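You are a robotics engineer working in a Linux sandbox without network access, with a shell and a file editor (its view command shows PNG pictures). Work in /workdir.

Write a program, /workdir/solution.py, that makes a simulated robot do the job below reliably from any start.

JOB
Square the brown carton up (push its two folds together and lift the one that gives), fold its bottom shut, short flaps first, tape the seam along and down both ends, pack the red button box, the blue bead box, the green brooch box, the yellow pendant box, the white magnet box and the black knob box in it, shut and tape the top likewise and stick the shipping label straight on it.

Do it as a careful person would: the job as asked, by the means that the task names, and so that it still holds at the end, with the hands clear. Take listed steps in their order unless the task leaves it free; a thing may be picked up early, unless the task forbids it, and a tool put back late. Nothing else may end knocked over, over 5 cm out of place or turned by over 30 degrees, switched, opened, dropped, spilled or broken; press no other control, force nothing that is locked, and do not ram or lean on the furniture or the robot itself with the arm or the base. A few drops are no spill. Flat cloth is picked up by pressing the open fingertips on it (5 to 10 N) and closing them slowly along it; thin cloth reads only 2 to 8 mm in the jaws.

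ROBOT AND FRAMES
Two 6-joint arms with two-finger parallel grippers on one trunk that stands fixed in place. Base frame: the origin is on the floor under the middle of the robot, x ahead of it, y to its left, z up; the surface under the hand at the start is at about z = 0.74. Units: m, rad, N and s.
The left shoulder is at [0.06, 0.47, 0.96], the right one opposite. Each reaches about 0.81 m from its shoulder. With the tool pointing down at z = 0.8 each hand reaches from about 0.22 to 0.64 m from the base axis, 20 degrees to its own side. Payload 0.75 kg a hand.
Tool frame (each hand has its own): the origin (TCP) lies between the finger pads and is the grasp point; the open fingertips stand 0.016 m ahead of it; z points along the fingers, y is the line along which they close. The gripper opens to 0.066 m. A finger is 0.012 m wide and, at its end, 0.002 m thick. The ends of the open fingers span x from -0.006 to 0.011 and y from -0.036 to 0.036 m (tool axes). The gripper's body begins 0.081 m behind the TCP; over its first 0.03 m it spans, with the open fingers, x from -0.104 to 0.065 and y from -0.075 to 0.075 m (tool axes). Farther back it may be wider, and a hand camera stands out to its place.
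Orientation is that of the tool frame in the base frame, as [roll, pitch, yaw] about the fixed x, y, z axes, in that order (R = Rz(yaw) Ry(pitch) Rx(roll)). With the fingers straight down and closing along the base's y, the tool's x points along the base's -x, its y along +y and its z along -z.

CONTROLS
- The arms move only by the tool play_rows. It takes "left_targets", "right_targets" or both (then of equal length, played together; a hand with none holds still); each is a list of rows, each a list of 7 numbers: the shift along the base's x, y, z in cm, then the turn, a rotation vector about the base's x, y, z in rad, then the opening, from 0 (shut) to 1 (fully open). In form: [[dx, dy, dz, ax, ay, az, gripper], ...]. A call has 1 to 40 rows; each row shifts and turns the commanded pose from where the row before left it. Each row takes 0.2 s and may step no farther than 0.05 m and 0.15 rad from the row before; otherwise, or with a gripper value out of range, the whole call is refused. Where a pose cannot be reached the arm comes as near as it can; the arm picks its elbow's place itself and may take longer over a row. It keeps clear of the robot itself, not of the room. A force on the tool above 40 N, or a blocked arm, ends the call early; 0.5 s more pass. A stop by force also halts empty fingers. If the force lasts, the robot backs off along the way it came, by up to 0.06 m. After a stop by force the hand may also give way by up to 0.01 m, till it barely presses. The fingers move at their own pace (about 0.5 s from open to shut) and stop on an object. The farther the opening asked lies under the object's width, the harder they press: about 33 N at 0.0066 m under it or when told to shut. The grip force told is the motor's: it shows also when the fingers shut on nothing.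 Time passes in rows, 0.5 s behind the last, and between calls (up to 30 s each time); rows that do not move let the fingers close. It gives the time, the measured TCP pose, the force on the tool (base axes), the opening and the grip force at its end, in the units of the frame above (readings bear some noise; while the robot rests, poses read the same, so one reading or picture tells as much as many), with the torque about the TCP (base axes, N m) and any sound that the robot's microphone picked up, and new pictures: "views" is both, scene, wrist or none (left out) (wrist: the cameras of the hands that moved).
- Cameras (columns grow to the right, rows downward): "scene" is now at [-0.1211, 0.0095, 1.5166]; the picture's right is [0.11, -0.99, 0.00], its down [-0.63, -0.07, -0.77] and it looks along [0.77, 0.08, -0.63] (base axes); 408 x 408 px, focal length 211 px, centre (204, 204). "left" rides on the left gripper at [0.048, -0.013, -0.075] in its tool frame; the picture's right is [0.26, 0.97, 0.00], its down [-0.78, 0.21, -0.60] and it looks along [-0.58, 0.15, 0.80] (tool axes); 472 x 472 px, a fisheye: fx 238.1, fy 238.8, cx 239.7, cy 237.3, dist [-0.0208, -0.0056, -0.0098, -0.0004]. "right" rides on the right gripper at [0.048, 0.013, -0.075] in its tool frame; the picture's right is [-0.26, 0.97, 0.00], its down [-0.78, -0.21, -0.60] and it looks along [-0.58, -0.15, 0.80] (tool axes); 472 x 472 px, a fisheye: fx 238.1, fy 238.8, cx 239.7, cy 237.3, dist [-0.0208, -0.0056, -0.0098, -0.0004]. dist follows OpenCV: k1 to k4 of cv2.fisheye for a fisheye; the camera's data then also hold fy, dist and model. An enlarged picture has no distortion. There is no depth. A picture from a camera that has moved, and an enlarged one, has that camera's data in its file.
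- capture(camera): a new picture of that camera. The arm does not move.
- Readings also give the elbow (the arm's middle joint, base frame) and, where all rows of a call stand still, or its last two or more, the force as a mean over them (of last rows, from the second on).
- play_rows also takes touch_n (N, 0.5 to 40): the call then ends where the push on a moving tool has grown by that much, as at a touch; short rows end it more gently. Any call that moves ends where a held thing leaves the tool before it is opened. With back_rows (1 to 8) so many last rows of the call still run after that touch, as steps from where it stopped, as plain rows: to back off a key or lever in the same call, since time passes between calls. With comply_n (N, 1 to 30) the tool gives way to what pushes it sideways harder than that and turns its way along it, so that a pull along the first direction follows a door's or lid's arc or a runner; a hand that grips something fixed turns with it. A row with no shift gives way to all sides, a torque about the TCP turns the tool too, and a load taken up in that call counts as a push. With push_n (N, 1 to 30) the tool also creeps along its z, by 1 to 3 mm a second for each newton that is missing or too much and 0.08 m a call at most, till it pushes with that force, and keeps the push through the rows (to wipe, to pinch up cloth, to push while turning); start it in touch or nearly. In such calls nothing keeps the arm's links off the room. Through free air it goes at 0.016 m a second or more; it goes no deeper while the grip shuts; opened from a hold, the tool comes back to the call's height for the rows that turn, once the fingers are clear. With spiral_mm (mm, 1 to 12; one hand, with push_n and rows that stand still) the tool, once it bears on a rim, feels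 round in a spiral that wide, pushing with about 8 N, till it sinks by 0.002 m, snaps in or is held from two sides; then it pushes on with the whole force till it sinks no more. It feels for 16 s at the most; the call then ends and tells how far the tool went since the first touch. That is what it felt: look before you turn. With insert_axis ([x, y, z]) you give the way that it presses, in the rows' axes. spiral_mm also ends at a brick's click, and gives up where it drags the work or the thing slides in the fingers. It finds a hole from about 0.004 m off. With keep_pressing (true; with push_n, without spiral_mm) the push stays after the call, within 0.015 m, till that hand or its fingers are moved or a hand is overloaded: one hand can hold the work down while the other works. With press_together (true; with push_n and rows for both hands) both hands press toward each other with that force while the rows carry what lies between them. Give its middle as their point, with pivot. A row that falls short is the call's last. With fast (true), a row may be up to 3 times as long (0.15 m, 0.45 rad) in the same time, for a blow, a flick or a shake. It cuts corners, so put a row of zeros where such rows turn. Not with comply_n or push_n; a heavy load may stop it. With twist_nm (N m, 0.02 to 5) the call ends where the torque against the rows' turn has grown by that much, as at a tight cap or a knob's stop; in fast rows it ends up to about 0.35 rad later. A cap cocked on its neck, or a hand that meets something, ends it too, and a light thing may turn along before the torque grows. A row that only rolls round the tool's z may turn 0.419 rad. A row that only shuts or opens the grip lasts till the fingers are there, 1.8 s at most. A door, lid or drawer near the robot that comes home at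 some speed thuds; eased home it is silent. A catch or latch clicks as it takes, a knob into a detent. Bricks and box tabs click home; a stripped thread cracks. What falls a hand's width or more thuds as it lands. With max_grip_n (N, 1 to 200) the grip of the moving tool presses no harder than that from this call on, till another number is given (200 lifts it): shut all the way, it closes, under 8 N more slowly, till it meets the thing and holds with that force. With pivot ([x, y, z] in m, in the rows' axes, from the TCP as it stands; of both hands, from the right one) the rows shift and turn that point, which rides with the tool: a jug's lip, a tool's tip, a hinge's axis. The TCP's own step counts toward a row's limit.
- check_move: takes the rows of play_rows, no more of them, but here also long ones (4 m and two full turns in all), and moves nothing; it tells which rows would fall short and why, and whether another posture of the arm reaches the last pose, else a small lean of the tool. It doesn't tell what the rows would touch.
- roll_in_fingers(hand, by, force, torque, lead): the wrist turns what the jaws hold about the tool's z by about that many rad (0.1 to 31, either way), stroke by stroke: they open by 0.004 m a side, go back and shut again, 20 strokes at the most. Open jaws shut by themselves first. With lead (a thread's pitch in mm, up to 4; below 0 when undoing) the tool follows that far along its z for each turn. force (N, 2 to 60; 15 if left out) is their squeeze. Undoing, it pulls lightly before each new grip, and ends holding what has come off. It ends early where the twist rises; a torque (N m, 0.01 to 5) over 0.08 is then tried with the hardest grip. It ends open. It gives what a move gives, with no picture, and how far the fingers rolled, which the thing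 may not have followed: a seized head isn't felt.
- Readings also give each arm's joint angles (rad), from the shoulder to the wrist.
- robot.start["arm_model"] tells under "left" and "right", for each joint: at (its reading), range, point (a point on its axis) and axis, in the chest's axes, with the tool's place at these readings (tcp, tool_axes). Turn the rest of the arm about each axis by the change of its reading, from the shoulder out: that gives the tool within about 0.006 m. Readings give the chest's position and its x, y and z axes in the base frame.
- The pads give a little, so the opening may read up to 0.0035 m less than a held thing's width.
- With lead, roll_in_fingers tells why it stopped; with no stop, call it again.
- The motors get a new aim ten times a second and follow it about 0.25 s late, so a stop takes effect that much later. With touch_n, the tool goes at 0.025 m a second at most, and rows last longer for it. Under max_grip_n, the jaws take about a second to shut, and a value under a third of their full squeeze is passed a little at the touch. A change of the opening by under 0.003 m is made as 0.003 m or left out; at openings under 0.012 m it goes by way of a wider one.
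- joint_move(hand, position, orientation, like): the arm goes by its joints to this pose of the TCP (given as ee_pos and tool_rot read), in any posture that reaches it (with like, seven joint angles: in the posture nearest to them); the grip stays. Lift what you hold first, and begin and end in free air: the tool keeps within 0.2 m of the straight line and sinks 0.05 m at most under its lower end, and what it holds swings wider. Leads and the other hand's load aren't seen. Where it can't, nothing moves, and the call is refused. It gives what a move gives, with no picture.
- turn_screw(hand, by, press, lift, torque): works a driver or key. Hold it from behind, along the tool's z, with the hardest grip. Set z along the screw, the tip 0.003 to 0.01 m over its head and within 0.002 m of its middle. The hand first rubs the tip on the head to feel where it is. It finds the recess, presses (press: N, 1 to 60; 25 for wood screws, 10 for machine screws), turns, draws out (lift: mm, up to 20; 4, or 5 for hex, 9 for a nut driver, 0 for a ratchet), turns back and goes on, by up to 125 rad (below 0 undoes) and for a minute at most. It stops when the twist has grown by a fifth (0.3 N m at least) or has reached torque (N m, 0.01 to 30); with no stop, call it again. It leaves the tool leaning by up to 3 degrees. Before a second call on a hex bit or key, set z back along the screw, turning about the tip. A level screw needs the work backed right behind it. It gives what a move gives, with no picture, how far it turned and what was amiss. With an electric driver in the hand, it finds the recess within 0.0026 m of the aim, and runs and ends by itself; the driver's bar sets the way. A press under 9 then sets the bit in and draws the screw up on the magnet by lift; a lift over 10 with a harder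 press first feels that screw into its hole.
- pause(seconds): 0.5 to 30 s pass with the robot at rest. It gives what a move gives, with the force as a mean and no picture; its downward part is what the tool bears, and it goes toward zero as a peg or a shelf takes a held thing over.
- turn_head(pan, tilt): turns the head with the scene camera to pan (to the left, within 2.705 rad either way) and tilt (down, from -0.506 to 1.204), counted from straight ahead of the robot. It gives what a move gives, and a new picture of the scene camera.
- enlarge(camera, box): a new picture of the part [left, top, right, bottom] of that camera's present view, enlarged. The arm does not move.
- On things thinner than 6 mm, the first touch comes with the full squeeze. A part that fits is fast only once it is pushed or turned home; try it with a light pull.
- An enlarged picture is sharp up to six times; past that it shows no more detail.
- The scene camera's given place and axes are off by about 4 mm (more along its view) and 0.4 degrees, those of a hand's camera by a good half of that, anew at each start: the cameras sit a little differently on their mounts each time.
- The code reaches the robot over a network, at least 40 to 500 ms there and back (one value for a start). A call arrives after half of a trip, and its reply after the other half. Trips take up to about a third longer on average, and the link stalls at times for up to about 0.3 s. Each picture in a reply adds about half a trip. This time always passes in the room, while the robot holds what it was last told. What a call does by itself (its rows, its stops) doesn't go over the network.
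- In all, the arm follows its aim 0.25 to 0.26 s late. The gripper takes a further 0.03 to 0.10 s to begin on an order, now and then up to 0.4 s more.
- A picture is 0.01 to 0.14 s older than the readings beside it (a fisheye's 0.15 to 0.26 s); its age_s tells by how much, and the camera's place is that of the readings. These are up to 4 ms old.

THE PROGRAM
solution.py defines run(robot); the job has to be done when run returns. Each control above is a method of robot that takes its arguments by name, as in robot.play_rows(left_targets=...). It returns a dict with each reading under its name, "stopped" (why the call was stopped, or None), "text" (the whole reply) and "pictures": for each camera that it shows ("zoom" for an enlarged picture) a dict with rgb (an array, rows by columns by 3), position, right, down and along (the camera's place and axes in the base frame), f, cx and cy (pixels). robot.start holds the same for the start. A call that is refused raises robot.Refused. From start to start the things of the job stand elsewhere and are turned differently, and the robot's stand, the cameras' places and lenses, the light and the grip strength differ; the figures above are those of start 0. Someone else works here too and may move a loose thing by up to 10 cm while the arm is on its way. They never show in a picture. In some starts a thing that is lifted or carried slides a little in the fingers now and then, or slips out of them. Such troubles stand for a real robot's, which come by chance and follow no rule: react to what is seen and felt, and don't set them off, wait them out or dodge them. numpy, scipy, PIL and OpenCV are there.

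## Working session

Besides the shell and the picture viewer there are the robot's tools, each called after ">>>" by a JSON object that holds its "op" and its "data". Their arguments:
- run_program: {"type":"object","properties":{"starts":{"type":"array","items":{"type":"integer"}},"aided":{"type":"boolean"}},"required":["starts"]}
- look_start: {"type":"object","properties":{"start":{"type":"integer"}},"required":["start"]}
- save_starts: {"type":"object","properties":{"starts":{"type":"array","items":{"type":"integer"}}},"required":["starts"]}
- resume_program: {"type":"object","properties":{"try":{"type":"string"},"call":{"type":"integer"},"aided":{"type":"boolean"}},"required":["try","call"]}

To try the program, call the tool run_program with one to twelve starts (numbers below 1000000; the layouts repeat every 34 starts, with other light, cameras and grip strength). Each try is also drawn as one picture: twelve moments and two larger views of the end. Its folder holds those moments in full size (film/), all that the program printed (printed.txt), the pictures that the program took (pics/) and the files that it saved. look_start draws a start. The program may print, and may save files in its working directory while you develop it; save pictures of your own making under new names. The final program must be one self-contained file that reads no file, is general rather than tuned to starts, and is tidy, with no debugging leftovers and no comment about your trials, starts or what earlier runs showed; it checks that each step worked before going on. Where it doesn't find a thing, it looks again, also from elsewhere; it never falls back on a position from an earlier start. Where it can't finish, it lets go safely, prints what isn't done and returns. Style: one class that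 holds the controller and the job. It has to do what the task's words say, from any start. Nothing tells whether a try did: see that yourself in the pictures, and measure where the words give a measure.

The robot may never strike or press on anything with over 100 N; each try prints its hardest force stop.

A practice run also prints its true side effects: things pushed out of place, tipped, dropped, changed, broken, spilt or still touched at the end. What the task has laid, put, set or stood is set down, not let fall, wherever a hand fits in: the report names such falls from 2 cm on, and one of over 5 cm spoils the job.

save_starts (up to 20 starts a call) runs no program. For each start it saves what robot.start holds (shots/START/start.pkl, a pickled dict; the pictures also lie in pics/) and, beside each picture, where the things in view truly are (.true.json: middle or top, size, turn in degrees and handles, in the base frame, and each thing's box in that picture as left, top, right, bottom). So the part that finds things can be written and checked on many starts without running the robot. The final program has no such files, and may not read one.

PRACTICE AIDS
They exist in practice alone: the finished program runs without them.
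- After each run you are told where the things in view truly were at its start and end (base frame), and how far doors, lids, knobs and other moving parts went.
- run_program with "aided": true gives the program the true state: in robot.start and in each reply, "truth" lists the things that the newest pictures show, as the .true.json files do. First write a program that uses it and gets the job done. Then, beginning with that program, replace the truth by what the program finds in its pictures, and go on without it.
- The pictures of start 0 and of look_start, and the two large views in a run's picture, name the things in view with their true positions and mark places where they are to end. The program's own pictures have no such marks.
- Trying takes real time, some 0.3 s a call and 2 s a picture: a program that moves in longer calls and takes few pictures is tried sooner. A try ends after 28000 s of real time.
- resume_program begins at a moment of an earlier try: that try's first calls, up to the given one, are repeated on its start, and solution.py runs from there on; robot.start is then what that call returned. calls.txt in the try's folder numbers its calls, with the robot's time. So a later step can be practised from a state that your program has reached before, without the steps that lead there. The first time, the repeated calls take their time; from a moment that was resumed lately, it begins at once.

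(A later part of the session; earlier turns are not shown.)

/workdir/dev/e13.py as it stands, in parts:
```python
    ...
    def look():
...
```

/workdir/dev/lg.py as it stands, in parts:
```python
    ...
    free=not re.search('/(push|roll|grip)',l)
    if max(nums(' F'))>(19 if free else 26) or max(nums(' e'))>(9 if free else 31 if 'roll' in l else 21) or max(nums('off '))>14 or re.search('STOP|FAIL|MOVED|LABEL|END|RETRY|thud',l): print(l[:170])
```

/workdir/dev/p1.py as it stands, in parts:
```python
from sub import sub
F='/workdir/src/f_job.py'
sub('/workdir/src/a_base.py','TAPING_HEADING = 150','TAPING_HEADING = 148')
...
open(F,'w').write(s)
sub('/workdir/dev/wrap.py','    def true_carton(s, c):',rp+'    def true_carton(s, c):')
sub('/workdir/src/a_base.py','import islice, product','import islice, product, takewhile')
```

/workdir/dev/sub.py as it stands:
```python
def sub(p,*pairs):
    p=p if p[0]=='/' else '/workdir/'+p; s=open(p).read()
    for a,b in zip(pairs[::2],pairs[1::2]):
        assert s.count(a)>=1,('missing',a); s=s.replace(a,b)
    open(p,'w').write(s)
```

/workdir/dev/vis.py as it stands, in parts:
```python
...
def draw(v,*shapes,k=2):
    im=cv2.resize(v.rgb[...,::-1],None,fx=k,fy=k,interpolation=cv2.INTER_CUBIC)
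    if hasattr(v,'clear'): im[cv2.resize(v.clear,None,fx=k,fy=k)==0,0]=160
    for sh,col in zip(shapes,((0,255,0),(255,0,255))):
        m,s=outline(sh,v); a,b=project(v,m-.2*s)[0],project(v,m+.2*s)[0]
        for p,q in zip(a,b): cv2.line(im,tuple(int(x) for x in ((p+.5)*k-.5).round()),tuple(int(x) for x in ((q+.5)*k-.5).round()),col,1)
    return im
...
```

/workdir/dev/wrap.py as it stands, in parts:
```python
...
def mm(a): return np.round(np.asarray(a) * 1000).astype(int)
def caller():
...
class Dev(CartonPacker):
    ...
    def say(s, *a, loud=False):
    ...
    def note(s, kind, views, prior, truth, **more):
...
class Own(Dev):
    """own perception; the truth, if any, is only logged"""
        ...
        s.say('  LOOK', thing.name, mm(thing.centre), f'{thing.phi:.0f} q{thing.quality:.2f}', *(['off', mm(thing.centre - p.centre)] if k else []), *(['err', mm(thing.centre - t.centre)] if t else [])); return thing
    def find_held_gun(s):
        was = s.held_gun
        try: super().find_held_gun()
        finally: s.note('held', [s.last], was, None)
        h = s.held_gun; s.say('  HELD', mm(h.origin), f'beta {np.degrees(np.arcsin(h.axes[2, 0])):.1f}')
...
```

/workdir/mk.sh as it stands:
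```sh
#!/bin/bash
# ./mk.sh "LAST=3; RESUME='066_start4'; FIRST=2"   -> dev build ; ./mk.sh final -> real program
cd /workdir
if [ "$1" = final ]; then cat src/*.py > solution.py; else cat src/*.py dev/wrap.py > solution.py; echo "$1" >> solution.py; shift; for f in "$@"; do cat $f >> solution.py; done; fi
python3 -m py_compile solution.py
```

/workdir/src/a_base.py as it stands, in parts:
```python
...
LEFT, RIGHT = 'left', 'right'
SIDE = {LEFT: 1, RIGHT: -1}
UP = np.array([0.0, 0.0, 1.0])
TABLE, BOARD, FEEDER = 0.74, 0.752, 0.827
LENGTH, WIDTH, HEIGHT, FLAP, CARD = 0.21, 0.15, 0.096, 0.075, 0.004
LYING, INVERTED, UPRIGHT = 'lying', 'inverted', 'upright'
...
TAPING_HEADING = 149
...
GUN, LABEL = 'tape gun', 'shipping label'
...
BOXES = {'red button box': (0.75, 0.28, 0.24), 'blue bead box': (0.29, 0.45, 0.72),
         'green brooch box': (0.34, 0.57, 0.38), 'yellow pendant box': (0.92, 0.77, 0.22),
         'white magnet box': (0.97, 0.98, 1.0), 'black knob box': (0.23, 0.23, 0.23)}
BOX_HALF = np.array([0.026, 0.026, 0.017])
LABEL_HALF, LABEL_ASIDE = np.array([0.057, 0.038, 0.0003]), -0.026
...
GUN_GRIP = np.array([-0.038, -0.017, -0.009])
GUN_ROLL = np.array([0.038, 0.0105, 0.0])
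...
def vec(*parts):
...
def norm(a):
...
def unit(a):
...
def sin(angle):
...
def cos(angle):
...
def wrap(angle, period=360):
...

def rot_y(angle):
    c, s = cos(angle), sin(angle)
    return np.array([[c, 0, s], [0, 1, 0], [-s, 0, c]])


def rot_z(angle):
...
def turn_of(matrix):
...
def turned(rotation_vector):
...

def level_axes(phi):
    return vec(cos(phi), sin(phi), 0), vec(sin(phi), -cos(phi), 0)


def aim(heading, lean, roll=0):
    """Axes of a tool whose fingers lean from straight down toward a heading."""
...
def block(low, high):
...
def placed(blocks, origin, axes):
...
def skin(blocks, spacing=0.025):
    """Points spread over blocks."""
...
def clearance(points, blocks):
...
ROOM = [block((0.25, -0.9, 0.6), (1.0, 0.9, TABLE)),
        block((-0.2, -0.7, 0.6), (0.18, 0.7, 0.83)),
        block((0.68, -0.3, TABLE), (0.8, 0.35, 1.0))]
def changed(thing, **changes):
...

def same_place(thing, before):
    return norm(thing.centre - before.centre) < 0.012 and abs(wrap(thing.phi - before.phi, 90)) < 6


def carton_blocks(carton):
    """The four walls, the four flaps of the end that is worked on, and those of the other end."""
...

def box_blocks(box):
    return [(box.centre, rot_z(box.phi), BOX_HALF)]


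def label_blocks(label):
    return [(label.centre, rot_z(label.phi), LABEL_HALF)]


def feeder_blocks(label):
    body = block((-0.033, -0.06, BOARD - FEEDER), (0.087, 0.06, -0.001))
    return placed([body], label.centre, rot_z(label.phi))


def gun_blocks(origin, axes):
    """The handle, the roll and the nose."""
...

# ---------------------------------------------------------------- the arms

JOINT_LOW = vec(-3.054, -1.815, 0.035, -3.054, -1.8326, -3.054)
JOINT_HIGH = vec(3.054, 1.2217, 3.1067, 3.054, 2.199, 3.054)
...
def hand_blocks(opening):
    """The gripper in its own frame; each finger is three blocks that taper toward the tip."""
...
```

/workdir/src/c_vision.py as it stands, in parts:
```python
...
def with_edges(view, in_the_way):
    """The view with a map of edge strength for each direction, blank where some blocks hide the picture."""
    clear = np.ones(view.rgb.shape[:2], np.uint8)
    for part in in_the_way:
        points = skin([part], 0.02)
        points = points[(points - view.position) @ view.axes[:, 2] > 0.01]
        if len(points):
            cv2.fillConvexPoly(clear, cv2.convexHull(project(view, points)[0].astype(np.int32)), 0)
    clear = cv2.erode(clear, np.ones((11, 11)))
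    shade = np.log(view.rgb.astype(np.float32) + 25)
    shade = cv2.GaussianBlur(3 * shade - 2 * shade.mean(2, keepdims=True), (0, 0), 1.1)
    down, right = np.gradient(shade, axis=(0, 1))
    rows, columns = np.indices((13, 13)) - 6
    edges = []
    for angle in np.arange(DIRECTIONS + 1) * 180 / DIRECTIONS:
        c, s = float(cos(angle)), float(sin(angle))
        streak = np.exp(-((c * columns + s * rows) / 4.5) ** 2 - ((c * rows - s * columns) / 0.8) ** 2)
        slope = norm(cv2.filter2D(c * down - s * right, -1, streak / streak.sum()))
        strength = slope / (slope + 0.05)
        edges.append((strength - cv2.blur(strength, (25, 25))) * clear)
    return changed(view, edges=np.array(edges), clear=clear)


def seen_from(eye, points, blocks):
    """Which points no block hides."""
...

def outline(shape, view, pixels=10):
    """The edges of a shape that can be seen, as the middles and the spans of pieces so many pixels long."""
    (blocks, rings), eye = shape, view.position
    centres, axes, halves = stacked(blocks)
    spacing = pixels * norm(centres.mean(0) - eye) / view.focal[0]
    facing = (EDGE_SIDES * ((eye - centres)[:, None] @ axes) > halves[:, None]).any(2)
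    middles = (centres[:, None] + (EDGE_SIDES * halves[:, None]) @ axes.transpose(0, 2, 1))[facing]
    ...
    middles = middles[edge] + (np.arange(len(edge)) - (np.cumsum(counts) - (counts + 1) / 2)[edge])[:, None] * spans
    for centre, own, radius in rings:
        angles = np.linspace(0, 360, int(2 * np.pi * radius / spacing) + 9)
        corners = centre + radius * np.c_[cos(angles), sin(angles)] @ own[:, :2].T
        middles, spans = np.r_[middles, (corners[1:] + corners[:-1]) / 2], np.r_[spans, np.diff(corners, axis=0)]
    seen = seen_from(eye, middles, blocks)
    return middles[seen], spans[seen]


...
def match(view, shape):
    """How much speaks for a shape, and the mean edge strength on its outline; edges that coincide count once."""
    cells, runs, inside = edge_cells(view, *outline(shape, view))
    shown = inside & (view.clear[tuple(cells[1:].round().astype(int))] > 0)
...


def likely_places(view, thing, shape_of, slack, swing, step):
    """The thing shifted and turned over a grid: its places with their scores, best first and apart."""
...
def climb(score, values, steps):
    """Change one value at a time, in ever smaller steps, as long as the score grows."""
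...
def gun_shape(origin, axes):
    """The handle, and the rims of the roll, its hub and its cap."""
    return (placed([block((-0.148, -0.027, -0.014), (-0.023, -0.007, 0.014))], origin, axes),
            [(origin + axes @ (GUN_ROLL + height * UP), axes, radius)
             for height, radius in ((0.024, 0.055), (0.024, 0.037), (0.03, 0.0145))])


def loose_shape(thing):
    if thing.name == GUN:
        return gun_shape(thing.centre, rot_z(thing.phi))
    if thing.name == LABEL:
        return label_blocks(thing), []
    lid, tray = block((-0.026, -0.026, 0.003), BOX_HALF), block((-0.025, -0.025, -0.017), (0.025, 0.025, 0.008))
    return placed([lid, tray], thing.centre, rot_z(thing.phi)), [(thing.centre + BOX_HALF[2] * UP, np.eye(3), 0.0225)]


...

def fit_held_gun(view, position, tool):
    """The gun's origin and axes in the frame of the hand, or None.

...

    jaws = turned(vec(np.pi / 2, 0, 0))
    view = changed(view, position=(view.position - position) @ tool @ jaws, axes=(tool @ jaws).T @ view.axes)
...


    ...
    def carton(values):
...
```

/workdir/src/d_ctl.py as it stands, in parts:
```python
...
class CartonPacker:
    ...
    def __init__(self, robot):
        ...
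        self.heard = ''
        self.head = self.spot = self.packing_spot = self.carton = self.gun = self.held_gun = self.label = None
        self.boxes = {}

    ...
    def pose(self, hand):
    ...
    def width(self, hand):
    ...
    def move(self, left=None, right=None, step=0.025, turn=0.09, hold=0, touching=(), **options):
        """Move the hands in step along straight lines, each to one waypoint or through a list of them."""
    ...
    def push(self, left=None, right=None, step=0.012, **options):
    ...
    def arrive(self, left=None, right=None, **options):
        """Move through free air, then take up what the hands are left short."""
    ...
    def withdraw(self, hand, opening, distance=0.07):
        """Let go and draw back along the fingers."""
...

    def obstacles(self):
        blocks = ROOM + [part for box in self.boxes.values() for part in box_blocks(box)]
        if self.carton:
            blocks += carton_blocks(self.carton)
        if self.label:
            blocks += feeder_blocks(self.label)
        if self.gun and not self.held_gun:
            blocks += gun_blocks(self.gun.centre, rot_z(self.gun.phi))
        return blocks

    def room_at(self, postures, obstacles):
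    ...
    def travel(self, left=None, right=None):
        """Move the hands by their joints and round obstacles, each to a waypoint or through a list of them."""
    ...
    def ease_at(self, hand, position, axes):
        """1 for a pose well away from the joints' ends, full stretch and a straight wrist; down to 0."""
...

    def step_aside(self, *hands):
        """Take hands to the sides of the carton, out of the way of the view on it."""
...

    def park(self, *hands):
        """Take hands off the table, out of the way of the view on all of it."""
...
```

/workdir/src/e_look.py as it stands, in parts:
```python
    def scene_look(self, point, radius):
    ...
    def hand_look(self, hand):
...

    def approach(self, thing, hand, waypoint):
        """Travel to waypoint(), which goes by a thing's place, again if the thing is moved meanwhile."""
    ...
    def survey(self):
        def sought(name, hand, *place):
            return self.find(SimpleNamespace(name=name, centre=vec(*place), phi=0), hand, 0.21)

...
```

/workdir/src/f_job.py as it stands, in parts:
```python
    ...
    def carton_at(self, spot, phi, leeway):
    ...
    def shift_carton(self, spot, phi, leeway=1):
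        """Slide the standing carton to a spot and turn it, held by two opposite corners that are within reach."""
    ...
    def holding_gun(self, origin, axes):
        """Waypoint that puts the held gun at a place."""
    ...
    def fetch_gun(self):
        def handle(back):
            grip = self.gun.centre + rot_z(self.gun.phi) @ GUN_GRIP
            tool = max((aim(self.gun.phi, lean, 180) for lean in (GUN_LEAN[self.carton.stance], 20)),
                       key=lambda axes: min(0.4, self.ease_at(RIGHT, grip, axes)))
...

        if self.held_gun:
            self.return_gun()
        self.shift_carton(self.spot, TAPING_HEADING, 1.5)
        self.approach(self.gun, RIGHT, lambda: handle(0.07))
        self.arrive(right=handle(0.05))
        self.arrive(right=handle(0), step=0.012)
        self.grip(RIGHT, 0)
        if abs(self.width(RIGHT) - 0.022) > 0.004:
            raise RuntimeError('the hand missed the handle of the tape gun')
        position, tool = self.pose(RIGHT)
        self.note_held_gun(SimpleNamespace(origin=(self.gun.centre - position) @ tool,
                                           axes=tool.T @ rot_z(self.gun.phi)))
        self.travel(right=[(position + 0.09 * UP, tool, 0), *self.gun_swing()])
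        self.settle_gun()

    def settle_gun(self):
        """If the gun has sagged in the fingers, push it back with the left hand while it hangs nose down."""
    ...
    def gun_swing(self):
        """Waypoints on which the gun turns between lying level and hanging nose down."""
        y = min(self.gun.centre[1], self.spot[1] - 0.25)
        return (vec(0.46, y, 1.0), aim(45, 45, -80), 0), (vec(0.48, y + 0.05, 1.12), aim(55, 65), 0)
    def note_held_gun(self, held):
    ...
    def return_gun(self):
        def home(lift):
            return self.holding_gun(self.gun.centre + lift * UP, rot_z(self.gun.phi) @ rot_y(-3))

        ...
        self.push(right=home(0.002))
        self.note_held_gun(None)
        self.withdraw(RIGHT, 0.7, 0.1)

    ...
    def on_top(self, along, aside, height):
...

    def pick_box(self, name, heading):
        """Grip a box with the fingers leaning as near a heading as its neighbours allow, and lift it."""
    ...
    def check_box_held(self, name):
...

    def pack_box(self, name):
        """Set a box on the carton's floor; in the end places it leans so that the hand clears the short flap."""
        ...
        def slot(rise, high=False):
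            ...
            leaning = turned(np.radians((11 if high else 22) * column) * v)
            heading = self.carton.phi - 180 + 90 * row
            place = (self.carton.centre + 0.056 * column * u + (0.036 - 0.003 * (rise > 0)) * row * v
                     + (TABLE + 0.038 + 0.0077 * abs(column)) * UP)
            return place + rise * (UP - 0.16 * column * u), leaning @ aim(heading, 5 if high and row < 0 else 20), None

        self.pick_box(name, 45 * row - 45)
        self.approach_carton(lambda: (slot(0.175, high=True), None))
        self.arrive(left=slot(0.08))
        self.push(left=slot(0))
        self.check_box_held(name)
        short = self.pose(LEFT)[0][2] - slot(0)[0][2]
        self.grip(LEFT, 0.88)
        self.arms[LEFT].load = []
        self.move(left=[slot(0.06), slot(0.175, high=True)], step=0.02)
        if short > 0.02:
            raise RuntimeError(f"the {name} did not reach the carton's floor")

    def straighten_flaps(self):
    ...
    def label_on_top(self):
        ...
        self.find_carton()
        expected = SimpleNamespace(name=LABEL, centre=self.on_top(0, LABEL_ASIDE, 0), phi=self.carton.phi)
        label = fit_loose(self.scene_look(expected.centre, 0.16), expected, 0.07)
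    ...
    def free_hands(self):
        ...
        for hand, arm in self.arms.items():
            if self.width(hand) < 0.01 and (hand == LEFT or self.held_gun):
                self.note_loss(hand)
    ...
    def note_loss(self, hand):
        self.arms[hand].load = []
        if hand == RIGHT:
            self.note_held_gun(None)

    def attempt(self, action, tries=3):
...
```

View /workdir/v.png

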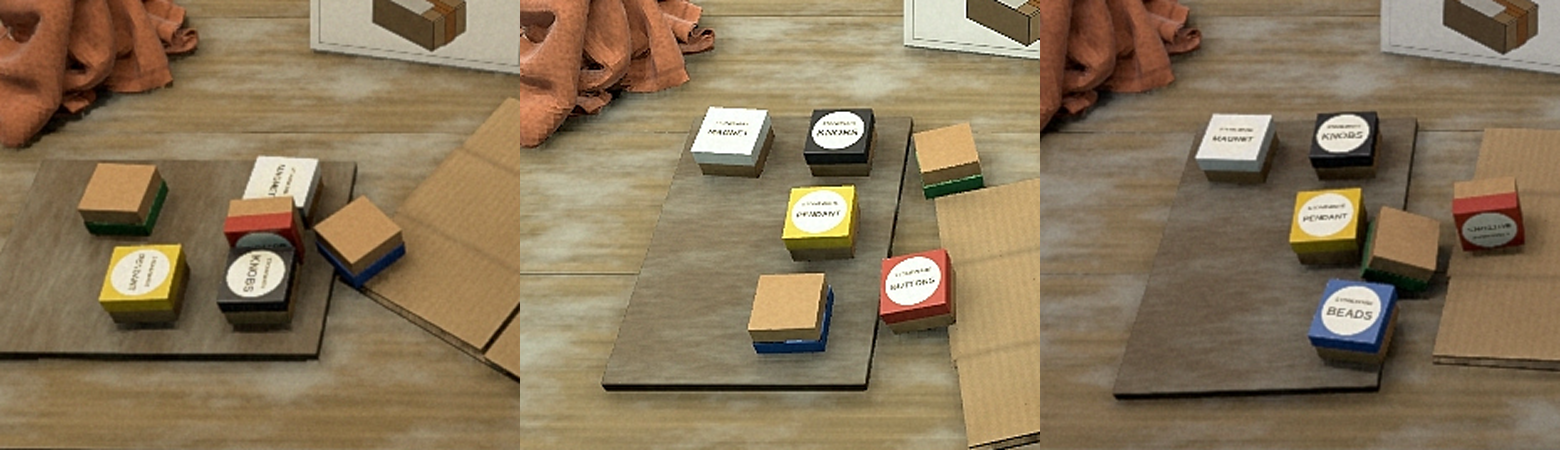

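```bash
cd /workdir && cat > dev/p2.py <<'E'
from sub import sub
A,C,D,L,F=['/workdir/src/'+n+'.py' for n in ('a_base','c_vision','d_ctl','e_look','f_job')]
sub(A,'''def rot_y(angle):''','''def rot_x(angle):
    c, s = cos(angle), sin(angle)
    return np.array([[1, 0, 0], [0, c, -s], [0, s, c]])


def rot_y(angle):''',
'''def level_axes(phi):''','''def heading_of(direction):
    return np.degrees(np.arctan2(direction[1], direction[0]))


def level_axes(phi):''',
'''def same_place(''','''def loose(name, centre, phi=0):
    """A box, the gun or the label; `rest` tells how it is tipped, as it may be after a fall."""
    return SimpleNamespace(name=name, centre=centre, phi=phi, rest=np.eye(3), lost_at=None)


def axes_of(thing):
    return rot_z(thing.phi) @ thing.rest


def same_place(''',
'''def box_blocks(box):
    return [(box.centre, rot_z(box.phi), BOX_HALF)]


def label_blocks(label):
    return [(label.centre, rot_z(label.phi), LABEL_HALF)]


def feeder_blocks(label):
    body = block((-0.033, -0.06, BOARD - FEEDER), (0.087, 0.06, -0.001))
    return placed([body], label.centre, rot_z(label.phi))


''','',
'''

# ---------------------------------------------------------------- the arms''','''

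def blocks_of(thing):
    """The room that a box, the gun or the label on its feeder takes up."""
    if thing.name == GUN:
        return gun_blocks(thing.centre, axes_of(thing))
    feeder = block((-0.033, -0.06, BOARD - FEEDER), (0.087, 0.06, -0.001))
    return placed([feeder if thing.name == LABEL else block(-BOX_HALF, BOX_HALF)], thing.centre, axes_of(thing))


def resting(thing, height):
    """The thing raised or lowered till it rests on a level surface."""
    return changed(thing, centre=thing.centre + (height - skin(blocks_of(thing))[:, 2].min()) * UP)


# ---------------------------------------------------------------- the arms''')
sub(C,'edges=np.array(edges), clear=clear)','edges=np.array(edges), clear=clear, screens=[])',
'def outline(shape, view, pixels=10):','def outline(shape, view, pixels, screens=()):',
'''    for centre, own, radius in rings:
        angles''','''    for centre, own, radius in (ring for ring in rings if (eye - ring[0]) @ ring[1][:, 2] > 0):
        angles''',
'seen_from(eye, middles, blocks)\n    return','seen_from(eye, middles, [*blocks, *screens])\n    return',
'*outline(shape, view))','*outline(shape, view, 10, view.screens))',
'''            [(origin + axes @ (GUN_ROLL + height * UP), axes, radius)
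             for height, radius in ((0.024, 0.055), (0.024, 0.037), (0.03, 0.0145))])''',
'''            [(origin + axes @ (GUN_ROLL + height * UP), np.sign(height) * axes, radius)
             for height, radius in ((0.024, 0.055), (0.024, 0.037), (0.03, 0.0145), (-0.024, 0.055), (-0.024, 0.037))])''',
'''    if thing.name == GUN:
        return gun_shape(thing.centre, rot_z(thing.phi))
    if thing.name == LABEL:
        return label_blocks(thing), []
''','''    centre, axes = thing.centre, axes_of(thing)
    if thing.name == GUN:
        return gun_shape(centre, axes)
    if thing.name == LABEL:
        return [(centre, axes, LABEL_HALF)], []
''',
'placed([lid, tray], thing.centre, rot_z(thing.phi)), [(thing.centre + BOX_HALF[2] * UP, np.eye(3), 0.0225)]',
'placed([lid, tray], centre, axes), [(centre + BOX_HALF[2] * axes[:, 2], axes, 0.0225)]',
'jaws = turned(vec(np.pi / 2, 0, 0))','jaws = rot_x(90)',
'''def fit_held_gun(''','''def ways_to_lie(thing):
    """The thing on each side that it can rest on, turned by quarters where that changes its look."""
    rests = [np.eye(3), rot_x(180)]
    if thing.name == GUN:
        ways = product(rests + [rot_y(-21) @ rot_x(-90), rot_y(-7) @ rot_x(90)], range(0, 360, 90))
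    else:
        ways = [*product(rests, [0]), *product([rot_x(90)], range(0, 360, 90))]
    return [resting(changed(thing, rest=rest, phi=phi), (TABLE + BOARD) / 2) for rest, phi in ways]


def fit_fallen(looks, thing, others):
    """A box or the gun, however it lies and apart from the others, or None.

    Each look is a view with the place around which, and how far, to search it; all must agree."""
    def evidence(guess):
        if any(norm(guess.centre - other.centre) < 0.028 for other in others):
            return -np.inf
        return sum(match(view, loose_shape(guess))[0] for view, _, _ in looks)

    def at_best_height(guess, eye):
        ray = (eye - guess.centre) / (eye - guess.centre)[2]
        return max((changed(guess, centre=guess.centre + rise * ray) for rise in np.arange(-0.006, 0.045, 0.009)), key=evidence)

    def polished(guess):
        def moved(change):
            return changed(guess, centre=guess.centre + change[:3], phi=guess.phi + change[3],
                           rest=rot_x(change[4]) @ rot_y(change[5]) @ guess.rest)

        steps = np.repeat((0.004, 4 if thing.name == GUN else 9), 3)
        return moved(climb(lambda change: evidence(moved(change)), np.zeros(6), steps))

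    guesses = [at_best_height(guess, view.position)
               for view, place, slack in looks for way in ways_to_lie(changed(thing, centre=place))
               for _, guess in islice(likely_places(view, way, loose_shape, slack, 45, 0.008 if thing.name == GUN else 0.005),
                                      2 if thing.name == GUN else 7)]
    best = polished(max(map(polished, sorted(guesses, key=evidence)[-10:]), key=evidence))
    return changed(best, quality=evidence(best)) if evidence(best) > 0 else None


def fit_held_gun(''')
sub(D,'''        self.head = self.spot = self.packing_spot = self.carton = self.gun = self.held_gun = self.label = None
''','''        self.head = self.spot = self.packing_spot = self.carton = self.label = None
        self.gun = self.gun_home = self.held_gun = self.held_box = None
''',
'''    def obstacles(self):
        blocks = ROOM + [part for box in self.boxes.values() for part in box_blocks(box)]
        if self.carton:
            blocks += carton_blocks(self.carton)
        if self.label:
            blocks += feeder_blocks(self.label)
        if self.gun and not self.held_gun:
            blocks += gun_blocks(self.gun.centre, rot_z(self.gun.phi))
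        return blocks
''','''    def things(self, but=None):
        """The loose things that are known to lie about."""
        return [thing for thing in (*self.boxes.values(), self.label, None if self.held_gun else self.gun)
                if thing and thing is not but and thing is not self.held_box and thing.lost_at is None]

    def obstacles(self, but=None):
        return sum(map(blocks_of, self.things(but)), ROOM + (carton_blocks(self.carton) if self.carton else []))
''',
'''    def step_aside(''','''    def fitness(self, hand, waypoint, obstacles, room=0.006):
        """1 for a waypoint that the arm reaches at ease with so much room round the gripper; down to 0."""
        position, axes, opening = waypoint
        ease = self.ease_at(hand, position, axes)
        return ease and min(1, 2 * ease, clearance(skin(placed(hand_blocks(opening), position, axes)), obstacles) / room)

    def step_aside(''')
sub(L,'''    def approach(self, thing''','''    def find_fallen(self, thing, hand):
        """Seek a thing that has left the hand: first under where that was felt, then where it lay before."""
        places = [place * vec(1, 1, 0) + BOARD * UP for place in (thing.lost_at, thing.centre)]
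        middle, obstacles = np.mean(places, 0), self.obstacles()
        slack = norm(places[0] - middle) + 0.2
        self.park(LEFT, RIGHT)
        looks = [(changed(self.scene_look(middle, slack + 0.05), screens=obstacles), middle, slack)]
        for place in places:
            heading = heading_of(place - self.arms[hand].shoulder)
            for roll in (110, -110):
                tools = [aim(heading + aside, lean, roll) for lean, aside in product((15, 30, 45), (0, 30, -30))]
                self.travel(**{hand: max(((place - back * tool[:, 2], tool, 1) for tool, back in product(tools, (0.21, 0.28))),
                                         key=lambda waypoint: self.fitness(hand, waypoint, obstacles, 0.02))})
                looks.append((changed(self.hand_look(hand), screens=obstacles), place, 0.15))
            found = fit_fallen(looks, thing, self.things())
            if found:
                return vars(thing).update(vars(found), lost_at=None)
        raise RuntimeError(f'the {thing.name} has slipped out and cannot be found')

    def approach(self, thing''',
'SimpleNamespace(name=name, centre=vec(*place), phi=0)','loose(name, vec(*place))')
s=open(F).read()
a=s.index('    def pick_box('); b=s.index('    def pack_box(')
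s=s[:a]+'''    def grip_on_box(self, box, heading):
        """How fit the best grip on a box is, and that grip: it leans as near a heading as there is room for."""
        headings = sorted((abs(wrap(heading_of(side) - heading - 90)) + 200 * abs(side[2]), heading_of(side) - 90)
                          for side in (*axes_of(box).T, *-axes_of(box).T) if abs(side[2]) < 0.6)
        grips = [(box.centre + 0.011 * UP, aim(heading, lean) @ rot_x(aside), 1)
                 for lean, aside in ((20, 0), (5, 0), (40, 0), (20, 20), (20, -20)) for _, heading in headings]
        obstacles = self.obstacles(but=box)
        return max(((self.fitness(LEFT, grip, obstacles), grip) for grip in grips), key=lambda entry: entry[0])

    def pick_box(self, box, heading):
        def over(lift):
            position, tool, _ = self.grip_on_box(box, heading)[1]
            return position + lift * UP, tool, 1

        self.approach(box, LEFT, lambda: over(0.07))
        self.arrive(left=over(0.035))
        self.move(left=over(0), step=0.006)
        self.grip(LEFT, 0, force=15)
        self.check_held(box)
        position, tool = box.grip = self.pose(LEFT)
        self.held_box, self.arms[LEFT].load = box, placed(blocks_of(box), -position @ tool, tool.T)
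        self.move(left=(position + 0.12 * UP, None, None))
        self.check_held(box)

    def check_held(self, box):
        if not 0.028 < self.width(LEFT) < 0.058:
            raise RuntimeError(f'the {box.name} is not in the hand')

    def let_go_of_box(self, opening):
        self.held_box, self.arms[LEFT].load = None, []
        self.grip(LEFT, opening)

    def put_box_back(self):
        position, tool = self.held_box.grip
        self.travel(left=(position + 0.07 * UP, tool, None))
        self.push(left=(position + 0.002 * UP, None, None))
        self.let_go_of_box(1)
        self.move(left=(position + 0.1 * UP, None, None))

'''+s[b:]
open(F,'w').write(s)
sub(F,'''        self.pick_box(name, 45 * row - 45)
''','''        box, heading = self.boxes[name], 45 * row - 45
        if box.lost_at is not None:
            self.find_fallen(box, LEFT)
            inside = np.abs((box.centre - self.carton.centre) @ np.c_[level_axes(self.carton.phi)]) < (LENGTH / 2, WIDTH / 2)
            if inside.all() and not self.grip_on_box(box, heading)[0]:
                return print(f'The {name} slipped into the carton, where the hand cannot get at it.')
        elif not self.carton_at(self.packing_spot, 90, 2.5):
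            if self.held_box:
                self.put_box_back()
            self.shift_carton(self.packing_spot, 90)
        if not self.held_box:
            self.pick_box(box, heading)
''',
'''            heading = self.carton.phi - 180 + 90 * row
''','''            tool = aim(self.carton.phi - 180 + 90 * row, 5 if high and row < 0 else 20)
''','leaning @ aim(heading, 5 if high and row < 0 else 20), None','leaning @ tool, None',
'''        self.push(left=slot(0))
        self.check_box_held(name)
        short = self.pose(LEFT)[0][2] - slot(0)[0][2]
        self.grip(LEFT, 0.88)
        self.arms[LEFT].load = []
        self.move(left=[slot(0.06), slot(0.175, high=True)], step=0.02)
        if short > 0.02:
            raise RuntimeError(f"the {name} did not reach the carton's floor")
''','''        for rise in (0.03, 0.015, 0):
            self.push(left=slot(rise))
            if self.pose(LEFT)[0][2] > slot(rise)[0][2] + 0.012:
                break
        self.check_held(box)
        self.let_go_of_box(0.88)
        self.boxes[name] = resting(loose(name, slot(0)[0], self.carton.phi), TABLE + 2 * CARD)
        self.move(left=[slot(0.06), slot(0.175, high=True)], step=0.02)
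''',
'SimpleNamespace(name=LABEL, centre=self.on_top(0, LABEL_ASIDE, 0), phi=self.carton.phi)','loose(LABEL, self.on_top(0, LABEL_ASIDE, 0), self.carton.phi)',
'''        self.arms[hand].load = []
        if hand == RIGHT:
            self.note_held_gun(None)
''','''        if hand == LEFT:
            self.held_box.lost_at = self.pose(hand)[0]
            self.held_box, self.arms[hand].load = None, []
        else:
            self.gun.lost_at = self.pose(hand)[0]
            self.note_held_gun(None)
''',
'(hand == LEFT or self.held_gun)','(self.held_box if hand == LEFT else self.held_gun)',
'''                if self.held_gun:
                    self.return_gun()
''','''                if self.held_gun:
                    self.return_gun()
                if self.held_box:
                    self.put_box_back()
''',
'''            grip = self.gun.centre + rot_z(self.gun.phi) @ GUN_GRIP
            tool = max((aim(self.gun.phi, lean, 180) for''','''            grip = self.gun.centre + axes_of(self.gun) @ GUN_GRIP
            tool = max((axes_of(self.gun) @ aim(0, lean, 180) for''',
'''        self.shift_carton(self.spot, TAPING_HEADING, 1.5)
        self.approach(self.gun, RIGHT, lambda: handle(0.07))
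        self.arrive(right=handle(0.05))
        self.arrive(right=handle(0), step=0.012)
        self.grip(RIGHT, 0)
        if abs(self.width(RIGHT) - 0.022) > 0.004:
            raise RuntimeError('the hand missed the handle of the tape gun')
        position, tool = self.pose(RIGHT)
        self.note_held_gun(SimpleNamespace(origin=(self.gun.centre - position) @ tool,
                                           axes=tool.T @ rot_z(self.gun.phi)))
        self.travel(right=[(position + 0.09 * UP, tool, 0), *self.gun_swing()])
        self.settle_gun()
''','''        if self.gun_home:
            self.recover_gun()
        self.shift_carton(self.spot, TAPING_HEADING, 1.5)
        self.approach(self.gun, RIGHT, lambda: handle(0.07))
        self.grip_gun(*handle(0))
        self.gun_home = self.gun_home or changed(self.gun)
        self.travel(right=[(handle(0)[0] + 0.09 * UP, handle(0)[1], 0), *self.gun_swing()])
        self.settle_gun()

    def grip_gun(self, position, tool, opening):
        self.arrive(right=(position - 0.05 * tool[:, 2], tool, opening))
        self.arrive(right=(position, tool, opening), step=0.012)
        self.grip(RIGHT, 0)
        if not 0.018 < self.width(RIGHT) < 0.034:
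            raise RuntimeError('the hand missed the handle of the tape gun')
        position, tool = self.pose(RIGHT)
        self.note_held_gun(SimpleNamespace(origin=(self.gun.centre - position) @ tool, axes=tool.T @ axes_of(self.gun)))

    def plan_regrip(self):
        """A grip on the fallen gun's handle, and the same with the gun on its board and as near the right way as can be."""
        def waypoint(gun, grip):
            return gun.centre + axes_of(gun) @ vec(-0.06, GUN_GRIP[1], 0), axes_of(gun) @ grip, 0.8

        def fits(gun, grip):
            return self.fitness(RIGHT, waypoint(gun, grip), obstacles + blocks_of(gun)[1:]) > 0.7

        obstacles, home = self.obstacles(but=self.gun), self.gun_home
        grips = [rot_x(side) @ aim(0, lean, flip)
                 for lean, side, flip in product((35, 15, 55, -5, -25), range(0, 360, 90), (180, 0))]
        grips = [grip for grip in grips if fits(self.gun, grip)]
        for roll, turn in product((0, 35, -35, 105, -105, 180), (0, 30, -30, 60, -60, 150, -150, 180)):
            goal = resting(changed(home, centre=home.centre + vec(-0.025, 0.01, 0), phi=home.phi + turn, rest=rot_x(roll)), BOARD)
            if clearance(skin(blocks_of(goal)), obstacles) > 0.01:
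                for grip in (grip for grip in grips if fits(goal, grip)):
                    return waypoint(self.gun, grip), waypoint(goal, grip), goal
        return None

    def recover_gun(self):
        """Bring the fallen gun back to its board and roll it right side up there, a part of the way with each grip.

        Its nose sags in such a grip, so it is lifted high and laid down nose first."""
        for _ in range(6):
            if self.gun.lost_at is not None:
                self.find_fallen(self.gun, RIGHT)
            if (norm(self.gun.centre - self.gun_home.centre) < 0.07
                    and norm(turn_of(axes_of(self.gun) @ axes_of(self.gun_home).T)) < 0.6):
                return
            if not self.plan_regrip():
                self.shift_carton(self.packing_spot, 90)
            if not (plan := self.plan_regrip()):
                break
            (start, tool, opening), (end, end_tool, _), goal = plan
            self.travel(right=(start - 0.07 * tool[:, 2], tool, opening))
            self.gun.lost_at = self.gun.centre
            self.grip_gun(start, tool, opening)
            inward = unit((self.arms[RIGHT].shoulder - start) * vec(1, 1, 0))
            self.move(right=(start + 0.17 * UP + 0.04 * inward, None, None))
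            self.travel(right=(end + 0.17 * UP + 0.06 * axes_of(goal)[:, 0], end_tool, 0))
            self.push(right=[(end + lift * UP, None, None) for lift in (0.06, 0.004)])
            self.gun = changed(goal, lost_at=goal.centre)
            self.note_held_gun(None)
            self.withdraw(RIGHT, 1, 0.1)
            self.move(right=(self.arms[RIGHT].position + 0.08 * UP, None, None))
        raise RuntimeError('the tape gun has slipped out and cannot be taken up again')
''',
'min(self.gun.centre[1], self.spot[1] - 0.25)','min(self.gun_home.centre[1], self.spot[1] - 0.25)',
'self.holding_gun(self.gun.centre + lift * UP, rot_z(self.gun.phi) @ rot_y(-3))','self.holding_gun(self.gun_home.centre + lift * UP, axes_of(self.gun_home) @ rot_y(-3))',
'''        self.note_held_gun(None)
        self.withdraw(RIGHT, 0.7, 0.1)''','''        self.gun, self.gun_home = self.gun_home, None
        self.note_held_gun(None)
        self.withdraw(RIGHT, 0.7, 0.1)''')
sub('/workdir/dev/vis.py','outline(sh,v)','outline(sh,v,10)')
sub('/workdir/dev/wrap.py','''    def find_held_gun(s):
        was''','''    def find_fallen(s, thing, hand):
        global fit_fallen
        real = fit_fallen
        def spy(looks, th, others):
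            t0 = time.process_time(); f = real(looks, th, others); n = 'red tape gun' if th.name == GUN else th.name
            t = s.T.get(n); t = t if t and s.count - t['n'] < 9 else None
            s.note('fallen', [changed(v, edges=None) for v, _, _ in looks], changed(th), t, where=[l[1:] for l in looks], others=[changed(o) for o in others], found=f)
            s.say('FALLEN', th.name[:8], *([mm(f.centre), f'phi{f.phi:.0f} up{axes_of(f)[2].round(1)} q{f.quality:.0f}'] if f else ['none']), *(['true', mm(t['centre']), t['tilt']] if t else []), f'cpu{time.process_time() - t0:.0f}')
            return f
        fit_fallen = spy
        try: super().find_fallen(thing, hand)
        finally: fit_fallen = real
    def plan_regrip(s):
        p = super().plan_regrip()
        s.say('  PLAN', *([mm(p[0][0]), p[0][1][:, 2].round(2), '->', p[1][1][:, 2].round(2), round(p[2].phi), p[2].rest[2].round(1)] if p else ['none'])); return p
    def find_held_gun(s):
        was''')
E
cd dev && python3 p2.py && cd .. && sed -i 's/MOVED|LABEL/FALLEN|PLAN|SLIP|LABEL/' dev/lg.py && ./mk.sh "LAST=99" && grep -n "box_blocks\|label_blocks\|feeder_blocks" -r src dev/mock2.py dev/wrap.py | cut -c1-170; grep -n "class \|def " dev/mock2.py | cut -c1-120
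```

```text
7:class Robot:
8:    class Refused(Exception): pass
9:    def __init__(s,start):
16:    def reply(s):
21:    def __getattr__(s,n):
24:def warn(kind,tag,val,start):
27:class Mocked(Dev):
28:    def find_carton(s,slack=0,theta_slack=0,flap_slack=0,**e): s.carton=changed(s.carton,**e); R.pic+=1
29:    def seek_carton(s,*g): s.carton=R.start['carton']
30:    def find(s,t,*a,**k):
35:    def find_held_gun(s):
37:    def tape_is_on(s): return True
38:    def free_hands(s): pass
39:    def label_on_top(s): s.step_aside(LEFT,RIGHT); return SimpleNamespace(centre=s.on_top(0,-.026,0),phi=s.carton.phi
40:    def calibrate(s):
42:    def play(s,paths,touching=(),**k):
```

```bash
cd /workdir && cat > dev/x3.py <<'E'
class Slip(Own):
    """injects drops: BOXDROPS boxes, and the gun in each taping with the chances GUNDROP"""
    def survey(s):
        super().survey(); s.rng = np.random.default_rng(int(s.gun.centre[0] * 1e7) + SEED); s.arm_drops()
    def arm_drops(s):
        s.plan = {n: s.rng.uniform(1, 27) for n in s.rng.choice(list(BOXES), BOXDROPS, replace=False)}
        s.plan.update({st: s.rng.uniform(1, GUNROWS) for st, p in zip((INVERTED, UPRIGHT), GUNDROP) if s.rng.random() < p})
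    def play(s, paths, touching=(), **k):
        h, key = (LEFT, s.held_box.name) if s.held_box else (RIGHT, s.carton.stance) if s.held_gun else (None, None)
        if h in paths and key in getattr(s, 'plan', {}) and not (h == RIGHT and touching):
            if s.plan[key] < len(paths[h]):
                n = int(s.plan.pop(key)) + 1; q = paths[h][n - 1][0]; s.say('SLIP', key, caller(), n, len(paths[h]))
                Own.play(s, {h: paths[h][:n] + [(q, .95 if h == LEFT else .45)] * 4 + [(q, 0)] * 4}, SIDE, max_grip_n=200)
                raise RuntimeError('the held thing left the tool')
            s.plan[key] -= len(paths[h])
        super().play(paths, touching, **k)
SEED = globals().get('SEED', 0); GUNROWS = globals().get('GUNROWS', 70)
E
timeout 550 python3 dev/mock2.py 19 2>&1 | tail -12 | cut -c1-160
```

```text
slide_flat:1112/approach_carton -reach right 19:-0.583 (1)
settle_gun:1469/push arms 19:0.000 (1)
settle_gun:1470/move arms 19:0.000 (1)
lay_tape:1543/roll q5 right 19:0.125 (1)
lay_tape:1544/move q5 right 19:0.180 (1)
hold_top:1508/push arms 19:0.012 (1)
pick_box:1637/move q5 left 19:0.230 (1)
pick_box:1638/grip q5 left 19:0.230 (1)
grip_gun:1400/arrive things right 19:0.011 (1)
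grip_gun:1401/grip things right 19:0.011 (1)
lay_tape:1550/arrive -laden r 19:-0.525 (1)
return_gun:1491/withdraw things right 19:0.006 (1)
```

```bash
cd /workdir && sed -i 's/min(1, 2 \* ease, clearance/min(1, ease, clearance/' src/d_ctl.py && sed -i 's/blocks_of(gun)\[1:\]) > 0.7/blocks_of(gun)[1:]) > 0.5/' src/f_job.py && ./mk.sh "CLASS='Slip'; BOXDROPS=3; GUNDROP=(0,1); LIMIT=5400" dev/x3.py
```

```text
(no output)
```

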